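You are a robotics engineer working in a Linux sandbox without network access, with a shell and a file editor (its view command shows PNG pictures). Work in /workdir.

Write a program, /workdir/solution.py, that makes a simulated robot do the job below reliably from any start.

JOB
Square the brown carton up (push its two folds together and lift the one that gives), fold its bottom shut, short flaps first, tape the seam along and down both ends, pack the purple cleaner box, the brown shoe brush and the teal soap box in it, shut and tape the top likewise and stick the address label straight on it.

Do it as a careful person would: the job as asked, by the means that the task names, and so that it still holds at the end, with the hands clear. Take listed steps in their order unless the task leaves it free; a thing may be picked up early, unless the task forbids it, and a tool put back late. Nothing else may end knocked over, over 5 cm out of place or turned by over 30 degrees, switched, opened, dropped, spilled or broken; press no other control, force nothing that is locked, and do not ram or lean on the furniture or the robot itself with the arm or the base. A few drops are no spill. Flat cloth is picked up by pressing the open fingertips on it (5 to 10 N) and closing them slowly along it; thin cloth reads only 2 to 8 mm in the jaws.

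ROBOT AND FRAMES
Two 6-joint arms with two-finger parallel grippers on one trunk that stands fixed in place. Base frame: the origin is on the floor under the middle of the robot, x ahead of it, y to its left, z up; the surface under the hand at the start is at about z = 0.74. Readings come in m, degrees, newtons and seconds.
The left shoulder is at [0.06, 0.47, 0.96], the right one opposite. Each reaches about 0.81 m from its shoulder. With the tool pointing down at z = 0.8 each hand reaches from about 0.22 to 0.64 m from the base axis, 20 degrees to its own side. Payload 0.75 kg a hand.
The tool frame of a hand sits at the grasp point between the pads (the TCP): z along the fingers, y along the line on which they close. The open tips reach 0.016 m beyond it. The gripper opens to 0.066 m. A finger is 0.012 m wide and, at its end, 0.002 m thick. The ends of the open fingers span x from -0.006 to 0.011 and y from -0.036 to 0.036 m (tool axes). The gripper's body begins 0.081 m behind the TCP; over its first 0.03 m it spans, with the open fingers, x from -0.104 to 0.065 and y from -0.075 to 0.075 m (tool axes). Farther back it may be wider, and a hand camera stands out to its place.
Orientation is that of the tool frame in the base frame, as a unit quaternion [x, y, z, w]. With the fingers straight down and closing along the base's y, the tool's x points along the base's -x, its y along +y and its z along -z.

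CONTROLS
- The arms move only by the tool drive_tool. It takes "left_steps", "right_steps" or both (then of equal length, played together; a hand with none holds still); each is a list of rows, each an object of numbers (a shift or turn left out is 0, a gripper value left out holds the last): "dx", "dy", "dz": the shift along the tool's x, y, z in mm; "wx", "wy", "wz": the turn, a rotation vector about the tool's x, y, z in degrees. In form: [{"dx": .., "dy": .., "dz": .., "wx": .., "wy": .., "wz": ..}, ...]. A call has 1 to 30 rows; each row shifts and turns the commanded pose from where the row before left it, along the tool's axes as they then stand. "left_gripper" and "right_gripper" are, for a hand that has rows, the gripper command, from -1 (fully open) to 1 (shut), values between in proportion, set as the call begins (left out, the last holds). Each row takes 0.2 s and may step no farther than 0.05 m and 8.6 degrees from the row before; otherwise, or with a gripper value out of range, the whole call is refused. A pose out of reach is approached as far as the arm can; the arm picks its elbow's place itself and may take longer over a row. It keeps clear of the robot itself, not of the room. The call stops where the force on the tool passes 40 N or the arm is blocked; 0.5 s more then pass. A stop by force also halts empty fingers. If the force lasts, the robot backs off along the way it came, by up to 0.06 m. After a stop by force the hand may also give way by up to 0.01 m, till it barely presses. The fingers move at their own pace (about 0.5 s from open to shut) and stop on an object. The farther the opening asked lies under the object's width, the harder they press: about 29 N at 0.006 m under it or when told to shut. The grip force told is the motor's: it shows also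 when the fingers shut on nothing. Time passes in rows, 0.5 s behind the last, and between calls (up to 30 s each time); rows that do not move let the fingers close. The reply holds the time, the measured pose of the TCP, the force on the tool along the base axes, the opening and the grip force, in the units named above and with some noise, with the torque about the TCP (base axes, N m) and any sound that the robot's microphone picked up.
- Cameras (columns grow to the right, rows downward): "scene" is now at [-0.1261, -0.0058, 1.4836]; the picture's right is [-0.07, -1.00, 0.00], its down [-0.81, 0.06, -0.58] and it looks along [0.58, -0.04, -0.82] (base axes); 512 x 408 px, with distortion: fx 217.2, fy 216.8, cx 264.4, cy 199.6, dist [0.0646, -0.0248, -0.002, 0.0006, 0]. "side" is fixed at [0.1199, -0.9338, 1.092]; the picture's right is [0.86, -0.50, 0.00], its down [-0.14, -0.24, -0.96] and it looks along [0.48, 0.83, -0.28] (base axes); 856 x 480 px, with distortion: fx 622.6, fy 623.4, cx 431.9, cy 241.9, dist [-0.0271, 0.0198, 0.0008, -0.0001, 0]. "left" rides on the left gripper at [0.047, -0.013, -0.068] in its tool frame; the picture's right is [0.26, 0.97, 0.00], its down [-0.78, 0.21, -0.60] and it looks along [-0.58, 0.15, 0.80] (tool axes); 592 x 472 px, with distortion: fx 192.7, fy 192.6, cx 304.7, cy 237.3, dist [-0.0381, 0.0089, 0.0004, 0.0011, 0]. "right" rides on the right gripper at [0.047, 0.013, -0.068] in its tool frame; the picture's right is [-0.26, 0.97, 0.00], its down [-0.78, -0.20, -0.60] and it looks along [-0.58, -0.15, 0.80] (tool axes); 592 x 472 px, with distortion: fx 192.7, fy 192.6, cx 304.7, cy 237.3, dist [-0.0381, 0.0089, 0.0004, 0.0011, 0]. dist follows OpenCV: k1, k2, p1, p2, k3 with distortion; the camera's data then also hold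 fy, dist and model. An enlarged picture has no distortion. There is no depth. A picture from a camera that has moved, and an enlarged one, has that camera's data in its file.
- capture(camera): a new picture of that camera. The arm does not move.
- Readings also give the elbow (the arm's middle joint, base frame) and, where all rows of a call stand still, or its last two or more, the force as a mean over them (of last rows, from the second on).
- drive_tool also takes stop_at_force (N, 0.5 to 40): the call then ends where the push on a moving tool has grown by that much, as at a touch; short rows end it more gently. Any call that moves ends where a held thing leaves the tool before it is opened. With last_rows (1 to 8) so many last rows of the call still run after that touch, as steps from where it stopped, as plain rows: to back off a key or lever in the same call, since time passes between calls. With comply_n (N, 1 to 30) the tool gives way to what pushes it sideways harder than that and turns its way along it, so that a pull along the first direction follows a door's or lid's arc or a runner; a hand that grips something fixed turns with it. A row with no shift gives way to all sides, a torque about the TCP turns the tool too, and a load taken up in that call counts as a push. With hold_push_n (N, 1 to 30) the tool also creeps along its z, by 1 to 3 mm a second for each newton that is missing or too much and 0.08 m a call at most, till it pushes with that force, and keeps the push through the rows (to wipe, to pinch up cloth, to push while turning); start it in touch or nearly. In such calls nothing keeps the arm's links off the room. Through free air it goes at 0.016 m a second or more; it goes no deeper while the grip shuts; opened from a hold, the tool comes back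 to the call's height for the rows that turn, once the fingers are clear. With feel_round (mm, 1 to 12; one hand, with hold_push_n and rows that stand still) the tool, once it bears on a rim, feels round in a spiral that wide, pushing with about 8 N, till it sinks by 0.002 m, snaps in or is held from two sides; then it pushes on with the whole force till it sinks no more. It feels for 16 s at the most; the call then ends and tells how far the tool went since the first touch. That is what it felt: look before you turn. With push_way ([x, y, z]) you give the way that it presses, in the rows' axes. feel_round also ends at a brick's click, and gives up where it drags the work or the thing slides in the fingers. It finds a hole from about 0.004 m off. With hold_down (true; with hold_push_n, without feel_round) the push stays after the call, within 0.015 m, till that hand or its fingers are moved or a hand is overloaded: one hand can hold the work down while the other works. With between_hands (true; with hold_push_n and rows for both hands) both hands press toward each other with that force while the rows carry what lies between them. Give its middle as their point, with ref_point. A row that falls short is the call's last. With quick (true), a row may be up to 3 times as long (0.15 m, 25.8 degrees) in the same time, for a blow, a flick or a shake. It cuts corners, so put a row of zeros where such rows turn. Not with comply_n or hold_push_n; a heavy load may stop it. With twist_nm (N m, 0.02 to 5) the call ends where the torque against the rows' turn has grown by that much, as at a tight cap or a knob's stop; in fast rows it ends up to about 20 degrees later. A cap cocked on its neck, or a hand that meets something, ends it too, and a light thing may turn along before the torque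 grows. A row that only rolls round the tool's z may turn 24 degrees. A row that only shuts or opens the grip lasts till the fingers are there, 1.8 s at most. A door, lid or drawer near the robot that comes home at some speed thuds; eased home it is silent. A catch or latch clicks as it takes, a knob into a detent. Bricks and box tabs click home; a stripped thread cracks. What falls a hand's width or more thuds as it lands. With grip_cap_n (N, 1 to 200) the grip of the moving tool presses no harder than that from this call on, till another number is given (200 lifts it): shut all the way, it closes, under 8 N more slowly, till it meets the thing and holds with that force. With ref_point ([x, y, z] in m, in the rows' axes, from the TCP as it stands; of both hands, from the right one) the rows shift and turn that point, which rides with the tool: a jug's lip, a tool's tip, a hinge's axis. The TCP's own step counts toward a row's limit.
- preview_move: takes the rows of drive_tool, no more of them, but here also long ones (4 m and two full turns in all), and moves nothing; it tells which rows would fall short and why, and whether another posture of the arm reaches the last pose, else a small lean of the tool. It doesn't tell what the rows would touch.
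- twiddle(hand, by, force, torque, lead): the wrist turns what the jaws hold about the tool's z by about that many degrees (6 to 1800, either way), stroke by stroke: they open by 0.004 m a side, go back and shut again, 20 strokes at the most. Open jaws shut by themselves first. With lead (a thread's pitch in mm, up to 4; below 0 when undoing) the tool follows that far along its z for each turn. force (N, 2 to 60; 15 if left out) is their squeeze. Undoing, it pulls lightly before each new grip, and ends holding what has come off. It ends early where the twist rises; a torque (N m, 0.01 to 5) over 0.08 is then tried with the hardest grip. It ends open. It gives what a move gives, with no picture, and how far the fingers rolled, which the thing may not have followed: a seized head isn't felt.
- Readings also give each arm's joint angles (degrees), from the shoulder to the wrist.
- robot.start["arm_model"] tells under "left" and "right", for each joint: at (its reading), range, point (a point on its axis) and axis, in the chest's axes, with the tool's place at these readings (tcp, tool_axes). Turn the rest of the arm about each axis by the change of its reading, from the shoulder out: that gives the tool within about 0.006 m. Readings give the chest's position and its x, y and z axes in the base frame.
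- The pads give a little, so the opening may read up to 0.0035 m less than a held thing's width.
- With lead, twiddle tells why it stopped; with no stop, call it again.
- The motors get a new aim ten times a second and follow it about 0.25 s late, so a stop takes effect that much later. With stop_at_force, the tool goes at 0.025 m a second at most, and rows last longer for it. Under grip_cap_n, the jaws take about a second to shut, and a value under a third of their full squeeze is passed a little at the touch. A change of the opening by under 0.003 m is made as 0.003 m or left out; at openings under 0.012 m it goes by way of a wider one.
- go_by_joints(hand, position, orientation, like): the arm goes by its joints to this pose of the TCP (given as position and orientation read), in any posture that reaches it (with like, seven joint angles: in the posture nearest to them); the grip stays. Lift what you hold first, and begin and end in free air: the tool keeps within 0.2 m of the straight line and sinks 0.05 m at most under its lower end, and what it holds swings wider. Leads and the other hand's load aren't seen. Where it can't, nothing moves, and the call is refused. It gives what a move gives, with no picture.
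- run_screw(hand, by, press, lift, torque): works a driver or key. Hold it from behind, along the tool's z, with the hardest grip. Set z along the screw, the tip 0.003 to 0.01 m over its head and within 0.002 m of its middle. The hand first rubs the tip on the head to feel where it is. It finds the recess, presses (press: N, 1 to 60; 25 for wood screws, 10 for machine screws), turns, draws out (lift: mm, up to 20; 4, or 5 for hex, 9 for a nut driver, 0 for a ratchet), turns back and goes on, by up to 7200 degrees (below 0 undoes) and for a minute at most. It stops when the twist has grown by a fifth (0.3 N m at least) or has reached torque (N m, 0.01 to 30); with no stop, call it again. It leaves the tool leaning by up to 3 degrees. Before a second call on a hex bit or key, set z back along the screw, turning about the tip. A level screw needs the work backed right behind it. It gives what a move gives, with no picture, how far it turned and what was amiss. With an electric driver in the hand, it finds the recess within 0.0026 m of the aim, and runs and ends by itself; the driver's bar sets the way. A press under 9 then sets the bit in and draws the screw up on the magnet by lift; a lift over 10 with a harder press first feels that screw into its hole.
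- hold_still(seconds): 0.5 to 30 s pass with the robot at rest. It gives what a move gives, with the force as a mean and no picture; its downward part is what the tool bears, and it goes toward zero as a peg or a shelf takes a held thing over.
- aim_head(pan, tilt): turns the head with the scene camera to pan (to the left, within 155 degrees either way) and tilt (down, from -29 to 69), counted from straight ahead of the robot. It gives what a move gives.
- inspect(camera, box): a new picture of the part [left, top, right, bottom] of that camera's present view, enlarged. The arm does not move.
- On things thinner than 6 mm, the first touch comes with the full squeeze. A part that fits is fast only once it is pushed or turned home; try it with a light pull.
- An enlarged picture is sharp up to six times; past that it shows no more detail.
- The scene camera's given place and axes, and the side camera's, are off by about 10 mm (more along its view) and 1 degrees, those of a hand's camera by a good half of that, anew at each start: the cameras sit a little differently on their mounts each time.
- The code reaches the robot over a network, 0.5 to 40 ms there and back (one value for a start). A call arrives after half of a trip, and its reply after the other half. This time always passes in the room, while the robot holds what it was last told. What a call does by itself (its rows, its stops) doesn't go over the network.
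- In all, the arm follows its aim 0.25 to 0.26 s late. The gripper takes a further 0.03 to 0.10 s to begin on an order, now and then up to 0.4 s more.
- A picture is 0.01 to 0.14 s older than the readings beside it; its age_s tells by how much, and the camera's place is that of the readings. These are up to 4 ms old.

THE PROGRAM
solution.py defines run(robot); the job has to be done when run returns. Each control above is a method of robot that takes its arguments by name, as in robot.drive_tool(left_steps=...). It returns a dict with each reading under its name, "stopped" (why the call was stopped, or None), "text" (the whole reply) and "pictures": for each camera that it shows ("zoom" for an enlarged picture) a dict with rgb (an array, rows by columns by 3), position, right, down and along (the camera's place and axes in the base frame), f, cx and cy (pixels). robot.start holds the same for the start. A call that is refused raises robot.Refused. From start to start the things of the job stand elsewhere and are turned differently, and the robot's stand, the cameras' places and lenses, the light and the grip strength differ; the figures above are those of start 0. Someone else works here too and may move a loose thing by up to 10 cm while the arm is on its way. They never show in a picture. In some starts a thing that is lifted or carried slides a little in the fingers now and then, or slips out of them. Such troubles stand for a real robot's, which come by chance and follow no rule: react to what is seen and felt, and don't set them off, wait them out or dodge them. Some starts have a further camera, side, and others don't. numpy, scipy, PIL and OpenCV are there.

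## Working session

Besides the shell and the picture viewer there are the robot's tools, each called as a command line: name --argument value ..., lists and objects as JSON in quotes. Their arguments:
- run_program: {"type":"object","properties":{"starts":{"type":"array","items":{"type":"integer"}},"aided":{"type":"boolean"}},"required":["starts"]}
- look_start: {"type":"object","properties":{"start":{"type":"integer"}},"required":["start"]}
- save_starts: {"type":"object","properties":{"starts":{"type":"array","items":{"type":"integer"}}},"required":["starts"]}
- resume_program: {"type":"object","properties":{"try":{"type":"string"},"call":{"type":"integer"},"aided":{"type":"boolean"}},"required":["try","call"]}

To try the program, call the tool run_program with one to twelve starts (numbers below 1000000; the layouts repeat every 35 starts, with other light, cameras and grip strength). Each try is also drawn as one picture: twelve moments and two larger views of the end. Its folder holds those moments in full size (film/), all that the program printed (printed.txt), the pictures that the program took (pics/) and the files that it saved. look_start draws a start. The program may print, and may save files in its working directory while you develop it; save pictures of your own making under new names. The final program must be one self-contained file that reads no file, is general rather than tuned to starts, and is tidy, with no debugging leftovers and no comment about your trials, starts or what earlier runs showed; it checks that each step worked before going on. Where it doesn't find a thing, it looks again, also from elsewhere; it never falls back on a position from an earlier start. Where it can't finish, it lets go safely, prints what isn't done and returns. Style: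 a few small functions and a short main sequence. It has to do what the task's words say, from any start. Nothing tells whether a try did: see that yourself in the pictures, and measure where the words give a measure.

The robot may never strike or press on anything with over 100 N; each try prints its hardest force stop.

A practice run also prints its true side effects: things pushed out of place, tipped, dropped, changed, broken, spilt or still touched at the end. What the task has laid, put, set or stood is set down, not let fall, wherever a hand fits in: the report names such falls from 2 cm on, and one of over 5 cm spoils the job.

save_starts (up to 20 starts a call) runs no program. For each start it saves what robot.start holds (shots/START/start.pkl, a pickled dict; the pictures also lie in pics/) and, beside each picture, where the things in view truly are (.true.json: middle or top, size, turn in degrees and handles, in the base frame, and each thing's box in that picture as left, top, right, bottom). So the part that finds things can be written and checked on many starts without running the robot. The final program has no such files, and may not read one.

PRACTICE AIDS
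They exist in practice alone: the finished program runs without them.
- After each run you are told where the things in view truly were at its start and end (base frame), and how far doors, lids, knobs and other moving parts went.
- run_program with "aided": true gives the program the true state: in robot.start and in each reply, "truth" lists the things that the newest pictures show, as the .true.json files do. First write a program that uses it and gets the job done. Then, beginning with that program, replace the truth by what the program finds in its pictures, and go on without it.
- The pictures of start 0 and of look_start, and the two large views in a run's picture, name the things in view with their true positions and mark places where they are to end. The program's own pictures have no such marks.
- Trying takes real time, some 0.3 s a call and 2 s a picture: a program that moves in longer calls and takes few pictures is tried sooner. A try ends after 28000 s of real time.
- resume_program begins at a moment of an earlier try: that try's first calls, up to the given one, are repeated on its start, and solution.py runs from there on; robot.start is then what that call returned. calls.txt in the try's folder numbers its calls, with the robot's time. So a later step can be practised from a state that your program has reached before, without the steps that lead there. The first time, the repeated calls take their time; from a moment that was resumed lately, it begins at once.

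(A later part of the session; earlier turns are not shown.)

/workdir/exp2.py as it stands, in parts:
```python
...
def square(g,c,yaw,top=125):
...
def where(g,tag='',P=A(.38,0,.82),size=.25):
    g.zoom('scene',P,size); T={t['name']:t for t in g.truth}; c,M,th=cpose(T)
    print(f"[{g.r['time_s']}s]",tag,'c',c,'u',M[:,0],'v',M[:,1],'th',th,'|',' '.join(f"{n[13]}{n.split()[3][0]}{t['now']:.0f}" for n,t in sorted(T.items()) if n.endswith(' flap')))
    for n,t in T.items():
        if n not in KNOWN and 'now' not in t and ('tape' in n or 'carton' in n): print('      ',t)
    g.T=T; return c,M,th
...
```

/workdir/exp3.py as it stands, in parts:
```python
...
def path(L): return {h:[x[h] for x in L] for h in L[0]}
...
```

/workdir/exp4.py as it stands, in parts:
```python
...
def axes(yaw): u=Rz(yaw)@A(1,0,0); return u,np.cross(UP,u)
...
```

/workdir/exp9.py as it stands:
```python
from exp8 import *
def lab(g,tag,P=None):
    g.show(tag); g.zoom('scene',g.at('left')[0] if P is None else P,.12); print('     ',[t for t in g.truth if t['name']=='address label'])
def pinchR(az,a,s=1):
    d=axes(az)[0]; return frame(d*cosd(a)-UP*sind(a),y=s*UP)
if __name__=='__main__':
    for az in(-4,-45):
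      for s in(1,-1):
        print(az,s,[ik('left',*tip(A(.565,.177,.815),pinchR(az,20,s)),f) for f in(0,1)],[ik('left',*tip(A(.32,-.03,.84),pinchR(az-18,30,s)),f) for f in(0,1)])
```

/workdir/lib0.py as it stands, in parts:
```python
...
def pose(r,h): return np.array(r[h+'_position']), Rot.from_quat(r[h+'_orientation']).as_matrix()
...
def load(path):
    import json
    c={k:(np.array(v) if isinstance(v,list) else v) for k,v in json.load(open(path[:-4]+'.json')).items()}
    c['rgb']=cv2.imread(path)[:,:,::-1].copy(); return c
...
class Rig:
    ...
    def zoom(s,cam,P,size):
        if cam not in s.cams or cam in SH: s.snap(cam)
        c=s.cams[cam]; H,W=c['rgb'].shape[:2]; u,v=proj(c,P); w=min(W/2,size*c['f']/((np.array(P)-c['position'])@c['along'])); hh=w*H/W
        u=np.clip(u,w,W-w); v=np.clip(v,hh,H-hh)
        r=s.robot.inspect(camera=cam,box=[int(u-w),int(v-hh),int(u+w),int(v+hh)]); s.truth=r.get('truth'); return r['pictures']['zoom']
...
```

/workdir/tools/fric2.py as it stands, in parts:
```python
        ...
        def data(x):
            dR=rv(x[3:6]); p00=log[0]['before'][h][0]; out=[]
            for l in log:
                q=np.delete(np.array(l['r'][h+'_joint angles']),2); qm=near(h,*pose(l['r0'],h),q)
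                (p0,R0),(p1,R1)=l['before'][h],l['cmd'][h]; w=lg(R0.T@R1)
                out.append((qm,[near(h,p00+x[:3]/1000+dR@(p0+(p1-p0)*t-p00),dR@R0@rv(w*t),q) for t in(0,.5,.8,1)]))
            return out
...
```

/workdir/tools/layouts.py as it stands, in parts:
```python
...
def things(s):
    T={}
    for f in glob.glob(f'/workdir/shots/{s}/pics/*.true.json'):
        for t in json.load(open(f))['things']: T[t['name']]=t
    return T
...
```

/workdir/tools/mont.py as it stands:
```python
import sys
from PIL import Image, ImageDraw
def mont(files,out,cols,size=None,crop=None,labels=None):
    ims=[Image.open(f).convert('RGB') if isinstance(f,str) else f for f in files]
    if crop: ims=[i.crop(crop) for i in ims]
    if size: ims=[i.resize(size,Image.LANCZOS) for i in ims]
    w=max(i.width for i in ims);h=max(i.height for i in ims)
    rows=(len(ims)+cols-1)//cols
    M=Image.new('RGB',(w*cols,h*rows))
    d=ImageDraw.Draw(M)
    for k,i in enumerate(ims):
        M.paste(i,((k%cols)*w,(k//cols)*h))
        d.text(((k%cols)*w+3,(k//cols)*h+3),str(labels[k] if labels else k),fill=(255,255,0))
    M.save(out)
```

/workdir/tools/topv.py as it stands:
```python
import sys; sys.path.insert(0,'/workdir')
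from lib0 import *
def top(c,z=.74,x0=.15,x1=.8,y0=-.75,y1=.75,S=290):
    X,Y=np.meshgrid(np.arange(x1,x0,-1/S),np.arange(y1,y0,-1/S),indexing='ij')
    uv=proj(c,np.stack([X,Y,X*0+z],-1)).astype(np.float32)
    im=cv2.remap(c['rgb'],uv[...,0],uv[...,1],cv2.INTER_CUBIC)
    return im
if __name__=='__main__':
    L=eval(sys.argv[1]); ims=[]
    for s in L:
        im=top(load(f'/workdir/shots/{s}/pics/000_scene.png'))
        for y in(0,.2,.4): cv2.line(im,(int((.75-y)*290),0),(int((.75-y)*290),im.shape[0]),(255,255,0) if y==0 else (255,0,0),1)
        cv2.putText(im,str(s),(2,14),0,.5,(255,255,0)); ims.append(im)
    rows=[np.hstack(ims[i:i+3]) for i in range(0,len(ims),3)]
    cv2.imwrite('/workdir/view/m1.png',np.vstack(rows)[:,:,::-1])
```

View /workdir/view/m1.png

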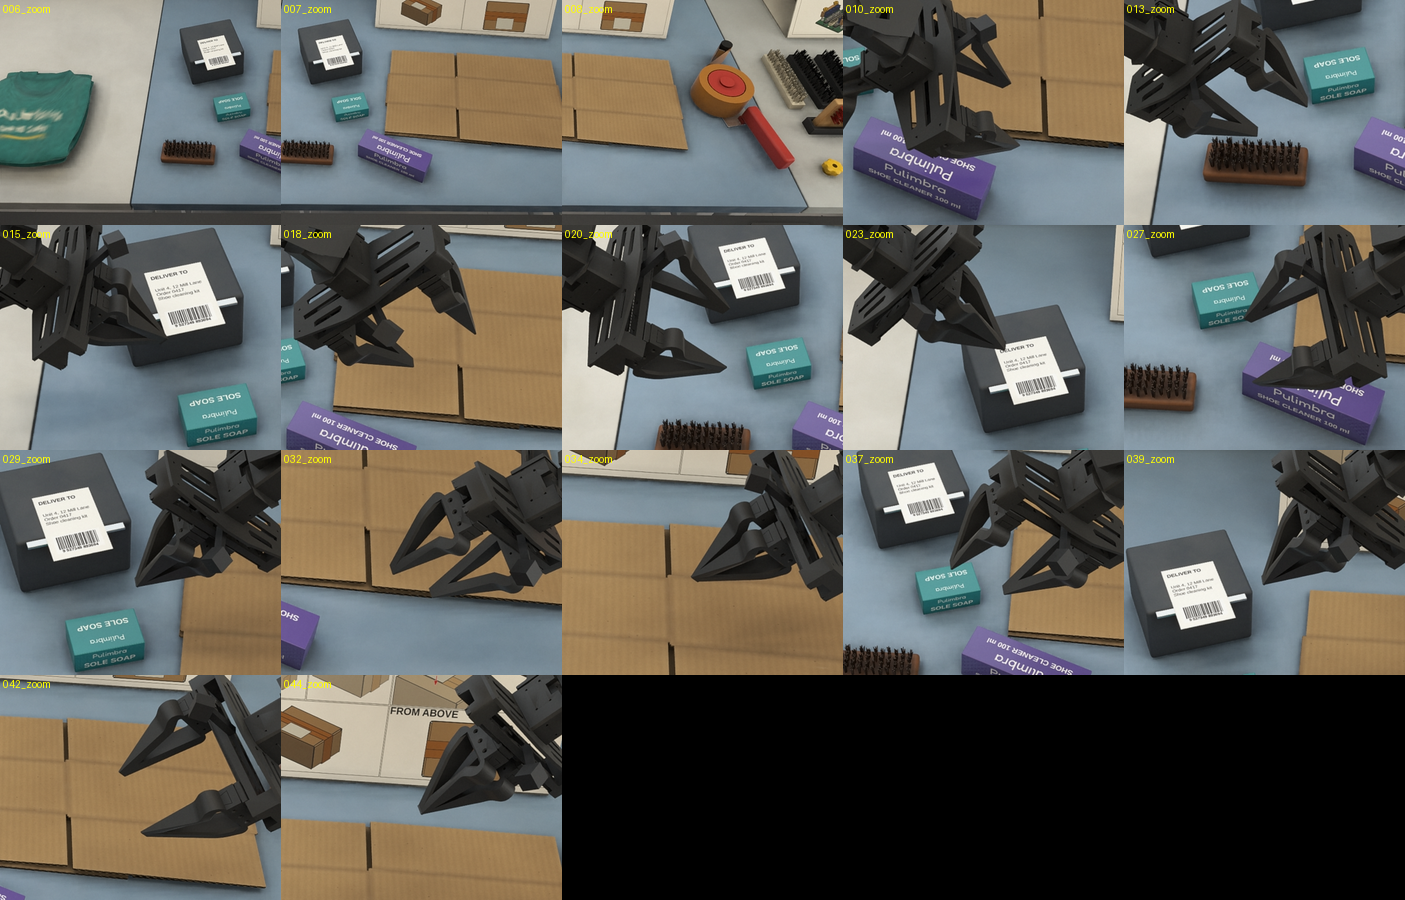

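```bash
cd /workdir
cat > tools/col.py <<'EOF'
import sys; sys.path.insert(0,'/workdir'); sys.path.insert(0,'/workdir/tools')
from lib0 import *
from layouts import things
from topv import top
import json
from mont import mont
from PIL import Image
ims=[]
for s in range(35):
    c=load(f'/workdir/shots/{s}/pics/000_scene.png'); T=things(s); S=400
    im=top(c,x0=.15,x1=.75,y0=-.8,y1=.5,S=S).astype(float); r,g,b=im.transpose(2,0,1)
    m=(b>r*1.2)&(b>g*1.05)&(g>r*1.08)&(b>60); mat=np.median(im[m],0)
    col=np.where(m.sum(0)>25)[0]; row=np.where(m.sum(1)>90)[0]
    br=(r>g*1.15)&(g>b*1.2)&(r<g*1.5)&(r>80)
    w=im[40:160,:max(col[0]-8,1)].reshape(-1,3); w=w[w.min(1)>110]
    f=T.get('label feeder'); L=T['address label']; gun=T.get('red tape gun')
    print(s,'X0 %.3f Y0 %.3f Y1 %.3f'%(.75-row[-1]/S,.5-col[0]/S,.5-col[-1]/S),'mat',mat.astype(int),'card/mat',np.round(np.median(im[br],0)/mat,2),'white/mat',np.round(np.median(w,0)/mat,2),'label',L['centre'][:2],L['yaw'],'gun',gun and gun['centre'][:2])
EOF
python tools/col.py
```

```text
0 X0 0.240 Y0 0.153 Y1 -0.635 mat [ 96 111 121] card/mat [1.23 0.83 0.51] white/mat [1.74 1.49 1.29] label [0.6, 0.016] -89.0 gun [0.474, -0.584]
1 X0 0.245 Y0 0.297 Y1 -0.510 mat [ 96 109 124] card/mat [1.35 0.93 0.57] white/mat [1.84 1.59 1.35] label [0.563, 0.175] -77.0 gun None
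2 X0 0.243 Y0 0.242 Y1 -0.580 mat [109 128 150] card/mat [1.31 0.9  0.57] white/mat [1.74 1.48 1.26] label [0.518, 0.157] -93.0 gun None
3 X0 0.238 Y0 0.135 Y1 -0.688 mat [ 80  95 115] card/mat [1.3  0.89 0.57] white/mat [1.84 1.58 1.36] label [0.546, 0.045] -80.0 gun None
4 X0 0.233 Y0 0.172 Y1 -0.617 mat [122 143 163] card/mat [1.3  0.89 0.55] white/mat [1.8  1.52 1.29] label [0.551, 0.049] -108.0 gun None
5 X0 0.255 Y0 0.285 Y1 -0.515 mat [ 88 101 117] card/mat [1.33 0.92 0.57] white/mat [1.74 1.5  1.3 ] label [0.595, 0.175] -94.0 gun None
6 X0 0.328 Y0 0.190 Y1 -0.617 mat [103 118 135] card/mat [1.35 0.93 0.58] white/mat [1.69 1.47 1.26] label [0.619, 0.082] -90.0 gun None
7 X0 0.248 Y0 0.242 Y1 -0.555 mat [104 116 127] card/mat [1.34 0.91 0.57] white/mat [1.69 1.43 1.23] label [0.567, 0.118] -86.0 gun [0.422, -0.428]
8 X0 0.238 Y0 0.292 Y1 -0.522 mat [102 115 133] card/mat [1.33 0.92 0.57] white/mat [1.78 1.53 1.3 ] label [0.552, 0.175] -75.0 gun None
9 X0 0.233 Y0 0.232 Y1 -0.562 mat [ 95 110 126] card/mat [1.33 0.91 0.57] white/mat [1.84 1.58 1.37] label [0.54, 0.04] -74.0 gun [0.446, -0.52]
10 X0 0.210 Y0 0.213 Y1 -0.580 mat [ 83  95 109] card/mat [1.35 0.93 0.58] white/mat [1.72 1.48 1.28] label [0.536, 0.08] -90.0 gun [0.447, -0.526]
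11 X0 0.215 Y0 0.290 Y1 -0.500 mat [ 83  96 111] card/mat [1.33 0.91 0.56] white/mat [1.83 1.56 1.31] label [0.56, 0.193] -79.0 gun None
12 X0 0.295 Y0 0.253 Y1 -0.573 mat [ 86 102 123] card/mat [1.35 0.93 0.58] white/mat [1.78 1.52 1.28] label [0.586, 0.13] -90.0 gun None
13 X0 0.223 Y0 0.200 Y1 -0.360 mat [ 89 100 109] card/mat [1.33 0.9  0.55] white/mat [1.82 1.56 1.33] label [0.555, 0.068] -73.0 gun None
14 X0 0.230 Y0 0.500 Y1 -0.685 mat [ 99 126 150] card/mat [1.28 0.86 0.55] white/mat [1.7  1.44 1.23] label [0.581, -0.005] -99.0 gun [0.481, -0.591]
15 X0 0.240 Y0 0.287 Y1 -0.512 mat [107 126 150] card/mat [1.33 0.9  0.56] white/mat [1.85 1.56 1.31] label [0.573, 0.191] -85.0 gun None
16 X0 0.243 Y0 0.148 Y1 -0.660 mat [ 88 106 121] card/mat [1.31 0.88 0.55] white/mat [1.73 1.45 1.26] label [0.536, 0.03] -90.0 gun [0.447, -0.576]
17 X0 0.238 Y0 0.242 Y1 -0.585 mat [ 98 111 128] card/mat [1.31 0.9  0.55] white/mat [1.69 1.46 1.23] label [0.544, 0.139] -87.0 gun [0.487, -0.433]
18 X0 0.223 Y0 0.260 Y1 -0.535 mat [ 97 116 134] card/mat [1.34 0.91 0.57] white/mat [1.82 1.54 1.31] label [0.544, 0.152] -91.0 gun None
19 X0 0.258 Y0 0.143 Y1 -0.667 mat [ 96 110 126] card/mat [1.29 0.89 0.56] white/mat [1.77 1.53 1.3 ] label [0.536, 0.03] -90.0 gun None
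20 X0 0.238 Y0 0.185 Y1 -0.607 mat [ 81  93 101] card/mat [1.31 0.89 0.54] white/mat [1.85 1.57 1.35] label [0.554, 0.046] -73.0 gun None
21 X0 0.248 Y0 0.247 Y1 -0.555 mat [ 92 105 118] card/mat [1.36 0.93 0.58] white/mat [1.66 1.43 1.21] label [0.546, 0.143] -108.0 gun None
22 X0 0.235 Y0 0.097 Y1 -0.688 mat [ 94 107 122] card/mat [1.36 0.93 0.57] white/mat [1.67 1.45 1.25] label [0.545, 0.013] -89.0 gun None
23 X0 0.215 Y0 0.198 Y1 -0.577 mat [ 95 112 126] card/mat [1.29 0.88 0.55] white/mat [1.81 1.55 1.33] label [0.547, 0.098] -110.0 gun None
24 X0 0.285 Y0 0.258 Y1 -0.548 mat [ 88 100 113] card/mat [1.39 0.94 0.58] white/mat [1.78 1.52 1.28] label [0.586, 0.13] -90.0 gun None
25 X0 0.228 Y0 0.200 Y1 -0.620 mat [ 84 105 125] card/mat [1.37 0.92 0.58] white/mat [1.79 1.5  1.26] label [0.536, 0.08] -90.0 gun None
26 X0 0.253 Y0 0.253 Y1 -0.565 mat [ 89 108 129] card/mat [1.35 0.93 0.58] white/mat [1.91 1.61 1.37] label [0.59, 0.159] -111.0 gun None
27 X0 0.235 Y0 0.287 Y1 -0.515 mat [75 86 98] card/mat [1.36 0.92 0.57] white/mat [1.77 1.52 1.31] label [0.566, 0.18] -78.0 gun None
28 X0 0.270 Y0 0.175 Y1 -0.597 mat [ 93 109 129] card/mat [1.31 0.89 0.56] white/mat [1.7  1.44 1.22] label [0.586, 0.03] -90.0 gun None
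29 X0 0.270 Y0 0.172 Y1 -0.645 mat [ 96 113 138] card/mat [1.3  0.89 0.56] white/mat [1.78 1.52 1.28] label [0.567, 0.031] -89.0 gun [0.484, -0.498]
30 X0 0.235 Y0 0.148 Y1 -0.645 mat [ 92 107 125] card/mat [1.34 0.92 0.57] white/mat [1.77 1.53 1.31] label [0.536, 0.03] -90.0 gun [0.447, -0.576]
31 X0 0.287 Y0 0.130 Y1 -0.607 mat [106 119 130] card/mat [1.31 0.9  0.55] white/mat [1.7  1.45 1.25] label [0.6, 0.039] -107.0 gun None
32 X0 0.263 Y0 0.165 Y1 -0.633 mat [ 96 111 129] card/mat [1.34 0.93 0.57] white/mat [1.74 1.48 1.24] label [0.608, 0.058] -103.0 gun None
33 X0 0.233 Y0 0.172 Y1 -0.637 mat [ 91 106 126] card/mat [1.35 0.92 0.56] white/mat [1.81 1.54 1.3 ] label [0.536, 0.08] -90.0 gun None
34 X0 0.228 Y0 0.188 Y1 -0.610 mat [102 117 136] card/mat [1.45 0.99 0.61] white/mat [1.76 1.51 1.31] label [0.563, -0.019] -88.0 gun [0.434, -0.521]
```

```bash
cd /workdir
for r in 015 026 033 038 058 059 060; do echo "## $r"; sed -n '4,$p' runs/${r}_start5/solution.py | cut -c1-330; done
```

```text
## 015
@guard
def run(robot):
    g=Rig(robot); T=truth(g)
    park(g,T['purple cleaner box'],(.305,.355),0)
    park(g,T['brown shoe brush'],(.45,.35),0)
    park(g,T['teal soap box'],(.56,.35),0)
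    g.go(left=(A(.33,.25,.92),DOWN),right=(A(.40,-.2,.92),DOWN))
    T=truth(g); g.state()
    for n in('purple cleaner box','brown shoe brush','teal soap box'): print(T[n]['centre'],T[n]['yaw'])
    c,yaw=carton(T); u=Rz(yaw)@A(1,0,0)
    R=Rx(15)@DOWN
    p=c+u*.12; p[2]=.752
    g.go(right=[tip(p+UP*.05,R),tip(p-UP*.025,R)],mm=20,rg=-1); g.show('press')
    g.go(right=tip(p-UP*.025+A(-.12,0,0),R),mm=15); g.show('drag')
    g.go(right=tip(p+UP*.1+A(-.12,0,0),R)); T=truth(g); g.state()
    g.zoom('scene',A(.4,0,.75),.4)
## 026
@guard
def run(robot):
    g=Rig(robot); g.watch=[]
    u=Rz(-97)@A(1,0,0); v=np.cross(UP,u); o=A(.383,.002,Z)
    def W(s,t,a,h,w):
        R=frame(-s*u*sind(t)-UP*cosd(t),x=-v); return tip(o+u*a+UP*h+s*R[:,1]*w,R)
    def C(th,r=.146): return W(1,35,.11+r*cosd(th),.004+r*sind(th),.033)
    g.go(left=(A(.4,.33,.92),None))
    g.go(right=[C(132),C(140)],mm=15); where(g,'bent')
    g.r=robot.hold_still(seconds=12); where(g,'held')
    g.go(right=[C(128,.16),C(115,.17),C(100,.175),C(85,.18),C(70,.185)],mm=25); c,M,th=where(g,'off')
    roll(g,c,M[:,0],.121,(.38,0)); where(g,'rolled')
## 033
@guard
def run(robot):
    g=Rig(robot); c,M,th=where(g,'start')
    standup(g,c,-100,(.34,0),-90)
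## 038
@guard
def run(robot):
    g=Rig(robot); fold_shorts(g,Z+.163); turn2(g,(.38,-.08),-22); fold_longs(g,Z+.163)
## 058
@guard
def run(robot):
    g=Rig(robot); c,yaw=standing(g,'start')
    flip(g,c,yaw,(.37,-.05),-16)
## 059
@guard
def run(robot):
    g=Rig(robot); end=A(.365,0,Z+.048); half=.08; pre=.014
    g.go(**spit(end+UP*.04,-18,180,half-pre),mm=15); g.go(**spit(end+UP*.008,-18,180,half-pre),mm=5); g.show('down'); where(g,'down')
    g.go(**path([spit(end+UP*.008,-18,180,half+.02),spit(end+UP*.14,-18,180,half+.05)]),mm=20); where(g,'free')
    splay(g)
    pack(g,'purple cleaner box',(-.02,-.042),1,0,15)
    pack(g,'brown shoe brush',(-.045,.016),1,-.012,0)
    pack(g,'teal soap box',(.055,.016),-1,.018,0)
    g.go(left=(A(.35,.25,1.0),None)); upright(g,'end')
## 060
@guard
def run(robot):
    g=Rig(robot); c,yaw=upright(g,'start'); u,w=axes(yaw); name='teal soap box'
    R2=frame(-UP,x=u); q=A(*c[:2],.762+.010)+u*(.055-.018)+w*.016; e=q-u*.015; W=lambda p:within('left',p,R2)
    g.swing(left=W(e+UP*.17)); g.go(left=W(e+UP*.05),settle=1,mm=25); upright(g,'in'); g.go(left=W(q+UP*.03),mm=10); g.go(left=W(q),mm=5,settle=1); g.show('down'); upright(g,'down'); print(g.T.get(name))
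    g.go(lg_=gap(.051),wait=2); g.go(left=[W(q+UP*.05),W(q+UP*.17)],mm=25); upright(g,'out'); print(g.T.get(name))
    fold_top(g)
```

```bash
cd /workdir; python - <<'EOF'
import sys; sys.path.insert(0,'tools')
from mont import mont
from PIL import Image
import glob
f=['runs/069_start20/pics/008_zoom.png','runs/064_start5/pics/524_zoom.png','runs/064_start5/pics/531_zoom.png','runs/064_start5/pics/545_zoom.png']
ims=[Image.open(f[0]).crop((180,40,440,320)).resize((520,560),Image.LANCZOS),Image.open(f[1]).crop((240,0,440,200)).resize((560,560),Image.LANCZOS),Image.open(f[3]).crop((60,200,280,408)).resize((560,530),Image.LANCZOS)]
r=sorted(glob.glob('runs/064_start5/pics/*right.png')); ims+=[Image.open(r[i]).resize((560,446)) for i in (1,4,-4)]
mont(ims,'view/m1.png',3)
EOF
```

```text
(no output)
```

View /workdir/view/m1.png

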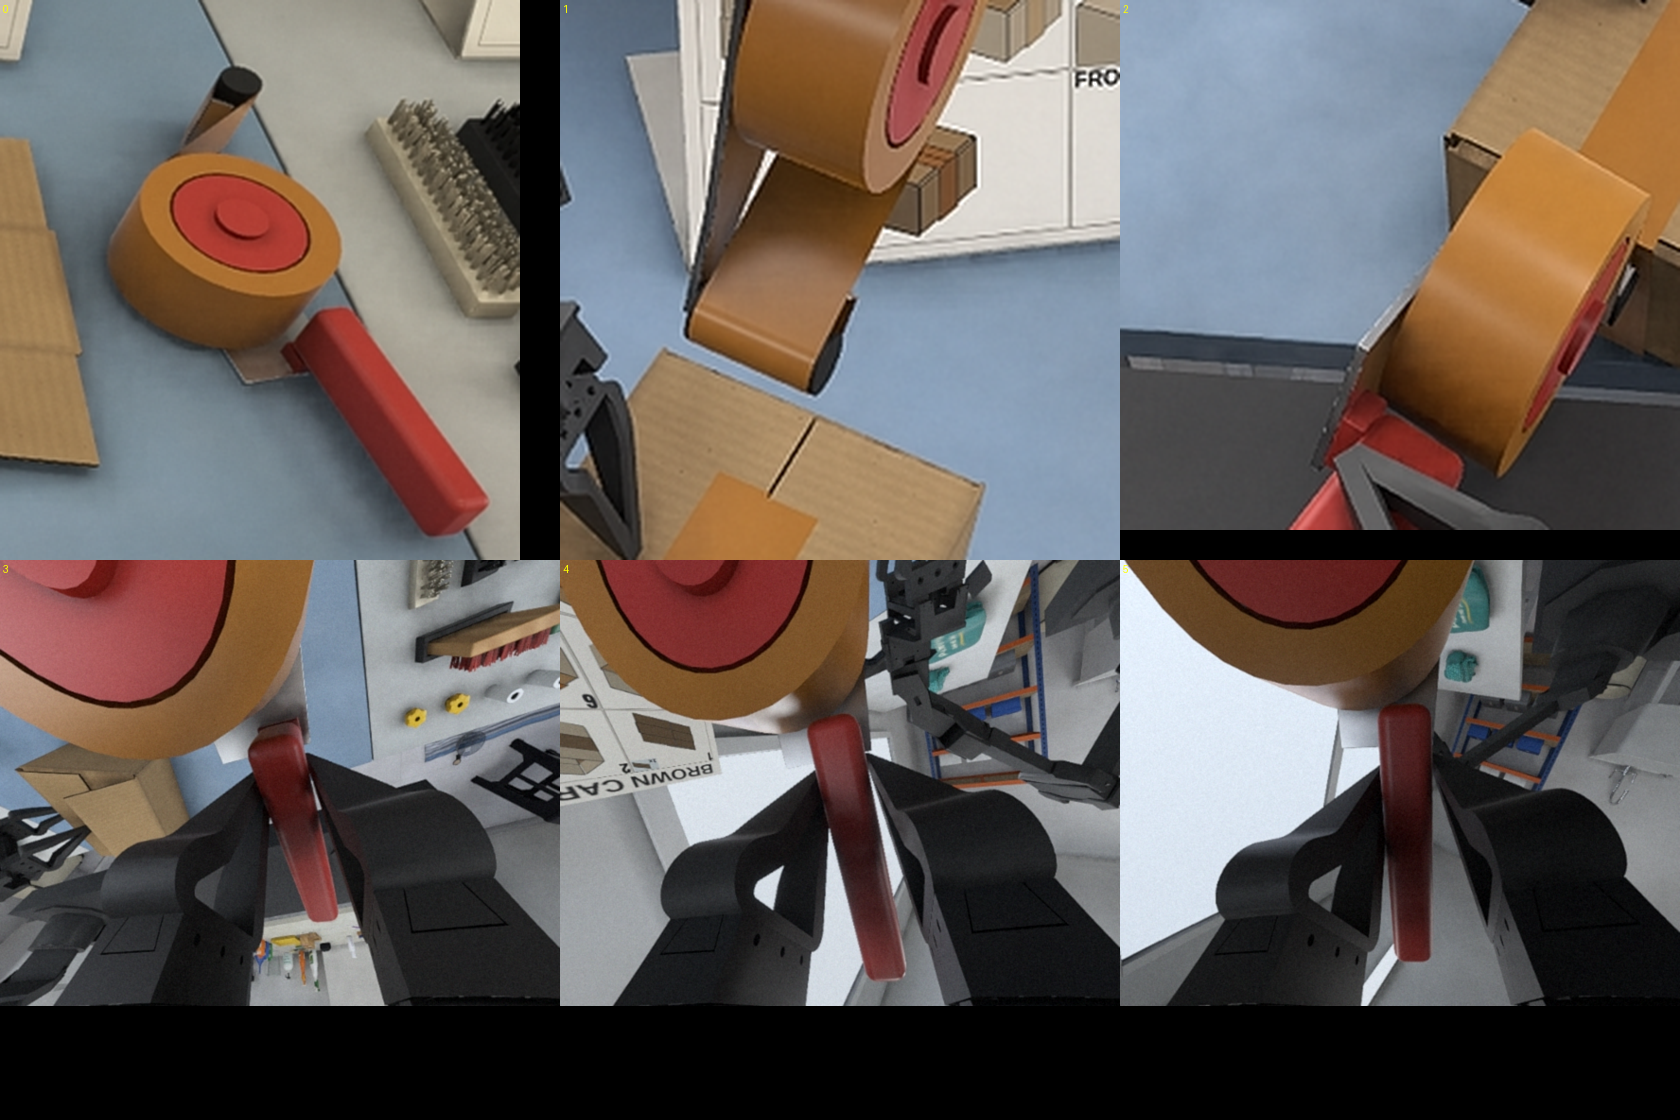

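```bash
mkdir -p /workdir/src; cd /workdir; cat > src/a_base.py <<'EOF'
"""Erects, tapes, packs, closes and labels the brown carton with two arms.

Lengths are in metres, angles in degrees, places in the base frame. A pose is (position, rotation matrix).
Everything is found by fitting silhouettes of known shapes to the colours in the head camera's pictures.
"""
import itertools
import math
import re
from dataclasses import dataclass, replace

import cv2
import numpy as np
from scipy.optimize import least_squares
from scipy.spatial.transform import Rotation

TABLE = 0.74
UP = np.array([0.0, 0.0, 1.0])
LEFT, RIGHT = "left", "right"
SIDE = {LEFT: 1, RIGHT: -1}


class Failed(Exception):
    """A step could not be done."""


# ------------------------------------------------------------------ geometry

def vec(*values):
    return np.array(values, float)


def sin(angle):
    return math.sin(math.radians(angle))


def cos(angle):
    return math.cos(math.radians(angle))


def unit(v):
    return np.asarray(v, float) / np.linalg.norm(v)


def wrap(angle, period=360):
    return (angle + period / 2) % period - period / 2


def turn(rotvec):
    return cv2.Rodrigues(np.radians(np.asarray(rotvec, float)))[0]


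def turn_of(R):
    return Rotation.from_matrix(R).as_rotvec(degrees=True)


def rot_x(a):
    return np.array([[1, 0, 0], [0, cos(a), -sin(a)], [0, sin(a), cos(a)]])


def rot_y(a):
    return np.array([[cos(a), 0, sin(a)], [0, 1, 0], [-sin(a), 0, cos(a)]])


def rot_z(a):
    return np.array([[cos(a), -sin(a), 0], [sin(a), cos(a), 0], [0, 0, 1]])


def heading(yaw):
    """The level direction at this yaw and the one to its left."""
    return vec(cos(yaw), sin(yaw), 0), vec(-sin(yaw), cos(yaw), 0)


def tilted(toward, angle):
    """Straight down, tilted toward a level direction."""
    return toward * sin(angle) - UP * cos(angle)


def frame(z, x):
    """The tool orientation with fingers along z and its x axis nearest to x."""
    z = unit(z)
    x = unit(x - (x @ z) * z)
    return np.column_stack([x, np.cross(z, x), z])


def blend(a, b, part):
    return a[0] + (b[0] - a[0]) * part, a[1] @ turn(turn_of(a[1].T @ b[1]) * part)


def shifted(pose, by):
    return pose[0] + by, pose[1]


def cuboid(xs, ys, zs):
    return np.array(list(itertools.product(xs, ys, zs)), float)


def cylinder(x, y, radius, zs):
    return np.array([(x + radius * cos(a), y + radius * sin(a), z) for z in zs for a in range(0, 360, 12)])
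EOF
cat > src/c_view.py <<'EOF'


# ------------------------------------------------------------------ pictures

MAT, PALE, DARK, CARD, TAPE, RED, PURPLE, TEAL, WOOD = range(9)
HUES = {MAT: (-.15, .155), PALE: (0, 0), CARD: (.23, -.31), TAPE: (.47, -.85), RED: (1.15, 0),
        PURPLE: (.33, .75), TEAL: (-.75, 0), WOOD: (.62, -.36)}     # log(red/green), log(blue/green)
WHITE_OVER_MAT = vec(1.77, 1.52, 1.30)


def white_of(rgb):
    """How a white surface shows in this camera, judged by the blue mat."""
    r, g, b = cv2.blur(rgb, (5, 5)).reshape(-1, 3).T.astype(float)
    blue = (b > r * 1.17) & (b > g * 1.03) & (g > r * 1.06) & (g < r * 1.45) & (b > 60)
    if blue.sum() < 300:
        return vec(165, 165, 165)
    return np.median(np.stack([r, g, b], 1)[blue], 0) * WHITE_OVER_MAT


class View:
    """A picture with its camera and the kind of colour of each pixel."""

    def __init__(self, picture, white=None):
        self.rgb = picture["rgb"]
        self.origin = vec(*picture["position"])
        self.axes = np.column_stack([picture[k] for k in ("right", "down", "along")])
        self.focal = vec(picture["f"], picture.get("fy", picture["f"]))
        self.centre = vec(picture["cx"], picture["cy"])
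        if picture.get("dist") is not None:
            K = np.array([[self.focal[0], 0, self.centre[0]], [0, self.focal[1], self.centre[1]], [0, 0, 1]])
            self.rgb = cv2.undistort(self.rgb, K, vec(*picture["dist"]))
        self.white = white_of(self.rgb) if white is None else white
        colour = (cv2.GaussianBlur(self.rgb.astype(np.float32), (0, 0), .9) + 2) / self.white
        self.light = colour.mean(2)
        hue = np.log(colour[..., ::2] / colour[..., 1:2])
        away = [((hue - h) ** 2).sum(2) for h in HUES.values()]
        self.kind = np.array(list(HUES))[np.argmin(away, 0)]
        grey = (self.kind == PALE) | (self.kind == MAT) & (self.light < .36)
        self.kind[grey & (self.light < .55) | (self.light < .12)] = DARK

    def corrected(self, fix):
        self.origin = self.origin + fix[:3]
        self.axes = turn(fix[3:]) @ self.axes
        return self

    def project(self, points):
        seen = (points - self.origin) @ self.axes
        return seen[..., :2] / np.maximum(seen[..., 2:], .005) * self.focal + self.centre

    def on_level(self, pixels, z):
        flat = (np.asarray(pixels, float) - self.centre) / self.focal
        rays = np.concatenate([flat, np.ones_like(flat[..., :1])], -1) @ self.axes.T
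        return self.origin + rays * (z - self.origin[2]) / rays[..., 2:]

    def votes(self, pro, contra):
        """+1 where the colour speaks for a thing, -1 where against it, 0 where it may be hidden."""
        return (np.isin(self.kind, pro) * 1.0 - np.isin(self.kind, contra)).astype(np.float32)

    def outline(self, solids):
        """The silhouette of some convex solids, each given by its corners."""
        mask = np.zeros(self.kind.shape, np.uint8)
        for corners in solids:
            pixels = np.round(np.clip(self.project(corners), -4000, 4000) * 16).astype(np.int32)
            cv2.fillConvexPoly(mask, cv2.convexHull(pixels), 1, cv2.LINE_8, 4)
        return mask

    def score(self, votes, solids):
        return float(votes.ravel() @ self.outline(solids).ravel())


def climb(score, start, steps, rounds=5):
    """Pattern search for the highest score, with steps that halve from round to round."""
    x, best, steps = vec(*start), score(vec(*start)), np.diag(vec(*steps))
    for _ in range(rounds):
        for _ in range(20):
            before = x
            for step in steps:
                for sign in (1, -1):
                    value = score(x + sign * step)
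                    if value > best:
                        x, best = x + sign * step, value
                        break
            if x is before:
                break
            stride = x - before
            while (value := score(x + stride)) > best:
                x, best = x + stride, value
        steps = steps / 2
    return x, best


def best_shift(votes, template, reach):
    """The shift in pixels, up to reach, at which the template gathers the most votes, and their sum."""
    rows, columns = np.nonzero(template)
    if not len(rows):
        return vec(0, 0), 0
    top, bottom, left, right = rows.min(), rows.max() + 1, columns.min(), columns.max() + 1
    area = np.pad(votes, reach)[top:bottom + 2 * reach, left:right + 2 * reach]
    match = cv2.matchTemplate(area, template[top:bottom, left:right].astype(np.float32), cv2.TM_CCORR)
    _, best, _, at = cv2.minMaxLoc(match)
    return vec(*at) - reach, best
EOF
cat > tools/dev.py <<'EOF'
"""loads the parts of the program into one namespace"""
import glob,sys,pickle,json,numpy as np,cv2
np.set_printoptions(precision=3,suppress=True,linewidth=200)
sys.path.insert(0,'/workdir/tools')
for _f in sorted(glob.glob('/workdir/src/[a-y]_*.py')): exec(compile(open(_f).read(),_f,'exec'))
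from mont import mont
from PIL import Image
PAL=np.array([(90,130,200),(235,235,235),(20,20,20),(190,160,110),(255,140,0),(255,0,0),(160,0,200),(0,200,160),(110,50,20)],np.uint8)
def loadpic(path):
    c=json.load(open(path[:-4]+'.json')); c['rgb']=cv2.imread(path)[:,:,::-1].copy(); return c
def draw(view,*sets,kinds=False,k=1):
    im=cv2.resize(PAL[view.kind] if kinds else view.rgb,None,fx=k,fy=k,interpolation=cv2.INTER_NEAREST if kinds else cv2.INTER_CUBIC)
    for solids,col in zip(sets,((0,255,0),(255,255,0),(0,255,255))):
        for c in solids:
            px=np.round((np.clip(view.project(c),-4000,4000)*k+(k-1)/2)*16).astype(np.int32); cv2.polylines(im,[cv2.convexHull(px)],True,col,1,cv2.LINE_AA,4)
    return im
def show(ims,cols=3,labels=None,out='/workdir/view/m1.png'): mont([Image.fromarray(i) for i in ims],out,cols,labels=labels)
EOF
cat > tools/t1.py <<'EOF'
from dev import *
def rd(r,h): return vec(*r[h+'_position']),Rotation.from_quat(r[h+'_orientation']).as_matrix()
def finger(s,w): 
    P=[(x,s*(w/2+y),z) for z,xs,ys in((.016,(-.003,.003),(0,.002)),(-.014,(-.013,.013),(0,.014))) for x in xs for y in ys]; return np.array(P)
ims=[]
for s in (20,34):
    D=pickle.load(open(f'/workdir/runs/069_start{s}/data.pkl','rb')); white=white_of(loadpic(f'/workdir/runs/069_start{s}/pics/007_zoom.png')['rgb'])
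    obs=[]
    for d in D:
        if d[0]!='tip': continue
        v=View(d[3],white); p,R=rd(d[2],d[1]); w=d[2][d[1]+'_gripper_width']; F=[finger(k,w)@R.T+p for k in(1,-1)]
        m=v.outline(F); disc=np.zeros_like(m)
        for k in(1,-1): cv2.circle(disc,tuple(np.int32(v.project(p+R@vec(0,k*w/2,.016)))),26,1,-1)
        t=disc*(m*2.0-.7); sh,b=best_shift(v.votes([DARK],[MAT,PALE,CARD,TAPE,PURPLE,TEAL]),t,45); obs.append((v,p+R[:,2]*.016,v.project(p+R[:,2]*.016)+sh,F,b/np.abs(t).sum(),w))
    def res(x): return np.r_[np.concatenate([((P-v.origin-x[:3])@turn(x[3:])@v.axes)[:2]/((P-v.origin-x[:3])@turn(x[3:])@v.axes)[2]*v.focal+v.centre-uv for v,P,uv,*_ in obs])/2,x[:3]/.012,x[3:]/1.2]
    r=least_squares(res,np.zeros(6),loss='cauchy',x_scale=[.01]*3+[1]*3,f_scale=2); print(s,r.x); print(np.round(r.fun[:-6].reshape(-1,2).T*2,1)); print(np.round([o[4] for o in obs],2))
    for v,P,uv,F,b,w in obs[:12]:
        v.corrected(r.x); u=np.int32(v.project(P)); ims.append(draw(v,F,k=2)[max(0,2*u[1]-130):2*u[1]+90,max(0,2*u[0]-120):2*u[0]+120])
show(ims,6)
EOF
cd tools; python t1.py
```

```text
20 [-0.025  0.013 -0.028 -1.412 -2.749  0.787]
[[-11.   -0.3  -6.2  -1.4   0.6   2.7  17.1   0.3   0.6   5.4  -1.2  -0.2  12.7  -1.8]
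 [ 20.8   2.3 -24.9   5.5   1.5   4.7  -3.5  -6.5  -2.2  14.5 -13.4  -9.7   0.5  -0.4]]
[0.89 0.9  0.6  0.9  0.42 0.87 0.65 0.94 0.77 0.98 0.78 0.95 0.69 0.96]
34 [-0.004 -0.005 -0.    -0.141 -0.314  1.306]
[[ 1.7  2.4 -1.8  4.  -4.1  3.9 -1.2 35.7 -6.8  0.8  0.3  0.2 -0.5 -3.8]
 [ 4.4 -3.8  5.8 -5.5  4.8 -3.3  5.3 -7.2 -8.5  1.3 -0.2  0.5  5.6 -3.3]]
[0.93 0.82 0.97 0.83 0.78 0.95 0.9  0.53 0.85 0.79 0.59 0.93 0.91 0.97]
```

View /workdir/view/m1.png

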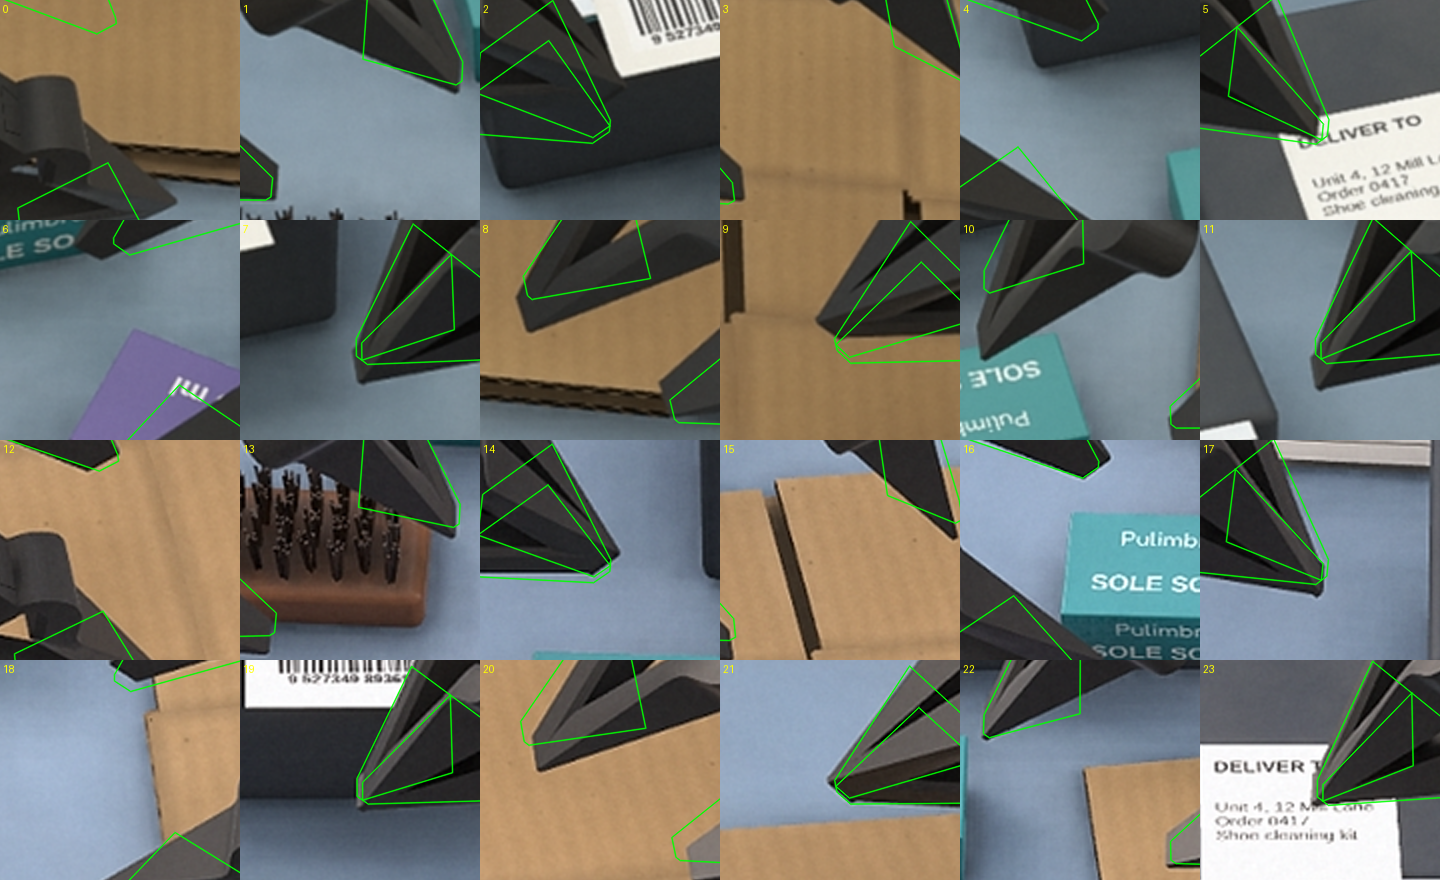

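```bash
cd /workdir; cat > src/d_things.py <<'EOF'


# ------------------------------------------------------------------ the things and their shapes

HALF_LENGTH, HALF_WIDTH, FLAP, CARD_THICKNESS = .110, .075, .075, .004
SHORT_HINGE, LONG_HINGE = .042, .046        # from the middle of the walls' height
FLAT_LENGTH = 2 * (HALF_LENGTH + HALF_WIDTH)


@dataclass(frozen=True)
class Thing:
    """Something that lies on the table: the middle of its footprint, its yaw and its size."""
    x: float
    y: float
    yaw: float
    size: tuple = (0, 0, 0)

    def at(self, along=0.0, across=0.0, z=TABLE):
        u, w = heading(self.yaw)
        return vec(self.x, self.y, z) + u * along + w * across

    def place(self, points):
        return points @ rot_z(self.yaw).T + self.at()

    def solids(self):
        length, width, height = self.size
        return [self.place(cuboid((-length / 2, length / 2), (-width / 2, width / 2), (0, height)))]


def tube(shear, upper, lower):
    """The carton's walls and flaps round its middle, z along its opening. Flaps: near, far, left, right."""
    u, across = vec(1, 0, 0), vec(cos(shear), sin(shear), 0)
    end_out, side_out = vec(sin(shear), -cos(shear), 0), vec(0, 1, 0)
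    walls = [(-u * HALF_LENGTH, across * HALF_WIDTH, -end_out, SHORT_HINGE),
             (u * HALF_LENGTH, across * HALF_WIDTH, end_out, SHORT_HINGE),
             (across * HALF_WIDTH, u * HALF_LENGTH, side_out, LONG_HINGE),
             (-across * HALF_WIDTH, u * HALF_LENGTH, -side_out, LONG_HINGE)]
    corners, half = cuboid((-1, 1), (-1, 1), (-1, 1)), CARD_THICKNESS / 2
    solids = []
    for (inner, span, out, hinge), *angles in zip(walls, upper, lower):
        middle = inner + out * half
        solids.append(middle + corners @ [span, out * half, UP * hinge])
        for end, angle in zip((UP, -UP), angles):
            way, normal = end * cos(angle) - out * sin(angle), end * sin(angle) + out * cos(angle)
            solids.append(middle + end * hinge + way * FLAP / 2 + corners @ [span * .985, normal * half, way * FLAP / 2])
    return solids


@dataclass(frozen=True)
class Sleeve(Thing):
    """The carton lying on its front wall, placed by that wall; shear is 2 when flat and 90 when square."""
    shear: float = 2.0

    def solids(self):
        middle = vec(HALF_WIDTH * cos(self.shear), 0, CARD_THICKNESS + HALF_WIDTH * sin(self.shear))
        return [self.place(s @ rot_x(90).T + middle) for s in tube(self.shear, (0,) * 4, (0,) * 4)]


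@dataclass(frozen=True)
class Box(Thing):
    """The carton with an end up: on its open top flaps (legs), or on its shut bottom."""
    legs: bool = True
    shear: float = 90.0
    near: float = 0.0
    far: float = 0.0
    left: float = 0.0
    right: float = 0.0

    @property
    def middle(self):
        return TABLE + LONG_HINGE + (FLAP if self.legs else .001)

    @property
    def top(self):
        return self.middle + LONG_HINGE + CARD_THICKNESS / 2

    def solids(self):
        parts = tube(self.shear, (self.near, self.far, self.left, self.right), (0 if self.legs else 90,) * 4)
        return [self.place(s + UP * (self.middle - TABLE)) for s in parts]


GUN_HEIGHT = .029                           # of its middle plane, as it lies on its side
ROLLER = vec(.1415, -.0505, 0)              # gun axes: x to the nose, y to the roll's side, z out of the roll
HANDLE = cuboid((-.1535, -.025), (-.0286, -.0066), (-.018, .018))
ROLL = cylinder(.034, .0095, .053, (-.023, .025))
HUB = cylinder(.034, .0095, .037, (.026,))
NOSE = np.vstack([cylinder(*ROLLER[:2], .0125, (-.023, .025))])
GUN_GRIP = vec(-.05, -.0176, -.002)


@dataclass(frozen=True)
class Gun(Thing):
    def solids(self):
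        return [self.place(part + UP * GUN_HEIGHT) for part in (HANDLE, ROLL, HUB, NOSE)]


@dataclass(frozen=True)
class Label(Thing):
    z: float = .815

    def solids(self):
        return [self.place(cuboid((-.045, .045), (-.03, .03), (self.z - TABLE,)))]
EOF
cat > tools/t2.py <<'EOF'
from dev import *
def truths(D):
    T={}
    for d in D[:4]:
        for t in (d[1].values() if isinstance(d[1],dict) else d[1]): T[t['name']]=t
    return T
def models(T):
    o={}
    if 'brown carton' in T: t=T['brown carton']; o['card']=Sleeve(*t['centre'][:2],t['yaw'])
    else:
        a,b=vec(*T['brown carton front bottom flap']['centre']),vec(*T['brown carton front top flap']['centre']); c=(a+b)/2; o['card']=Sleeve(c[0],c[1],0)
    a,b=vec(*T['brown carton left wall']['centre']),vec(*T['brown carton back wall']['centre']); o['card']=replace(o['card'],yaw=math.degrees(math.atan2(*(b-a)[1::-1])))
    for k,n in(('purple','purple cleaner box'),('teal','teal soap box'),('wood','brown shoe brush')): t=T[n]; o[k]=Thing(*t['centre'][:2],t['yaw'],tuple(t['size']))
    t=T['address label']; o['label']=Label(*t['centre'][:2],t['yaw']+90)
    t=T['red tape gun']; o['gun']=Gun(*t['centre'][:2],t['yaw']); return o
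if __name__=='__main__':
  ims=[]; FIX={}
  for s in (14,20,29,34):
    D=pickle.load(open(f'/workdir/runs/069_start{s}/data.pkl','rb')); o=models(truths(D)); P=[loadpic(f) for f in sorted(glob.glob(f'/workdir/runs/069_start{s}/pics/*zoom.png'))[:3]]
    white=white_of(P[1]['rgb']); V=[View(p,white) for p in P]; base=[(v.origin,v.axes) for v in V]
    S={k:t.solids() for k,t in o.items()}; S['gun']=S['gun'][1:2]
    K={'card':([CARD],[MAT,PALE]),'purple':([PURPLE],[MAT,CARD]),'teal':([TEAL],[MAT,CARD]),'label':([PALE],[DARK,MAT]),'gun':([TAPE,RED,WOOD],[MAT,PALE])}
    W=[{k:v.votes(*K[k]) for k in K} for v in V]
    def sc(x):
        t=0
        for v,b,w in zip(V,base,W):
            # turn about the table so that the steps are independent
            R=turn(x[3:]); C=vec(.45,-.15,.76); v.origin=C+R@(b[0]-C)+x[:3]; v.axes=R@b[1]
            t+=sum(v.score(w[k],S[k]) for k in K)
        return t
    x,b=climb(sc,np.zeros(6),[.008]*3+[1]*3,6); sc(x); FIX[s]=np.r_[V[0].origin-base[0][0],x[3:]]; print(s,FIX[s],b)
    if s in(20,34): ims+=[draw(v,*[sum((t.solids() for t in o.values()),[])]) for v in V[1:]]+[draw(V[1],kinds=True)]
  pickle.dump(FIX,open('fix.pkl','wb')); show(ims,3)
EOF
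cd tools; time python t2.py
```

```text
Traceback (most recent call last):
  File "/workdir/tools/t2.py", line 19, in <module>
    D=pickle.load(open(f'/workdir/runs/069_start{s}/data.pkl','rb')); o=models(truths(D)); P=[loadpic(f) for f in sorted(glob.glob(f'/workdir/runs/069_start{s}/pics/*zoom.png'))[:3]]
                                                                        ~~~~~~^^^^^^^^^^^
  File "/workdir/tools/t2.py", line 12, in models
    a,b=vec(*T['brown carton left wall']['centre']),vec(*T['brown carton back wall']['centre']); o['card']=replace(o['card'],yaw=math.degrees(math.atan2(*(b-a)[1::-1])))
             ~^^^^^^^^^^^^^^^^^^^^^^^^^^
KeyError: 'brown carton left wall'

real	0m0.393s
user	0m0.515s
sys	0m0.038s
```

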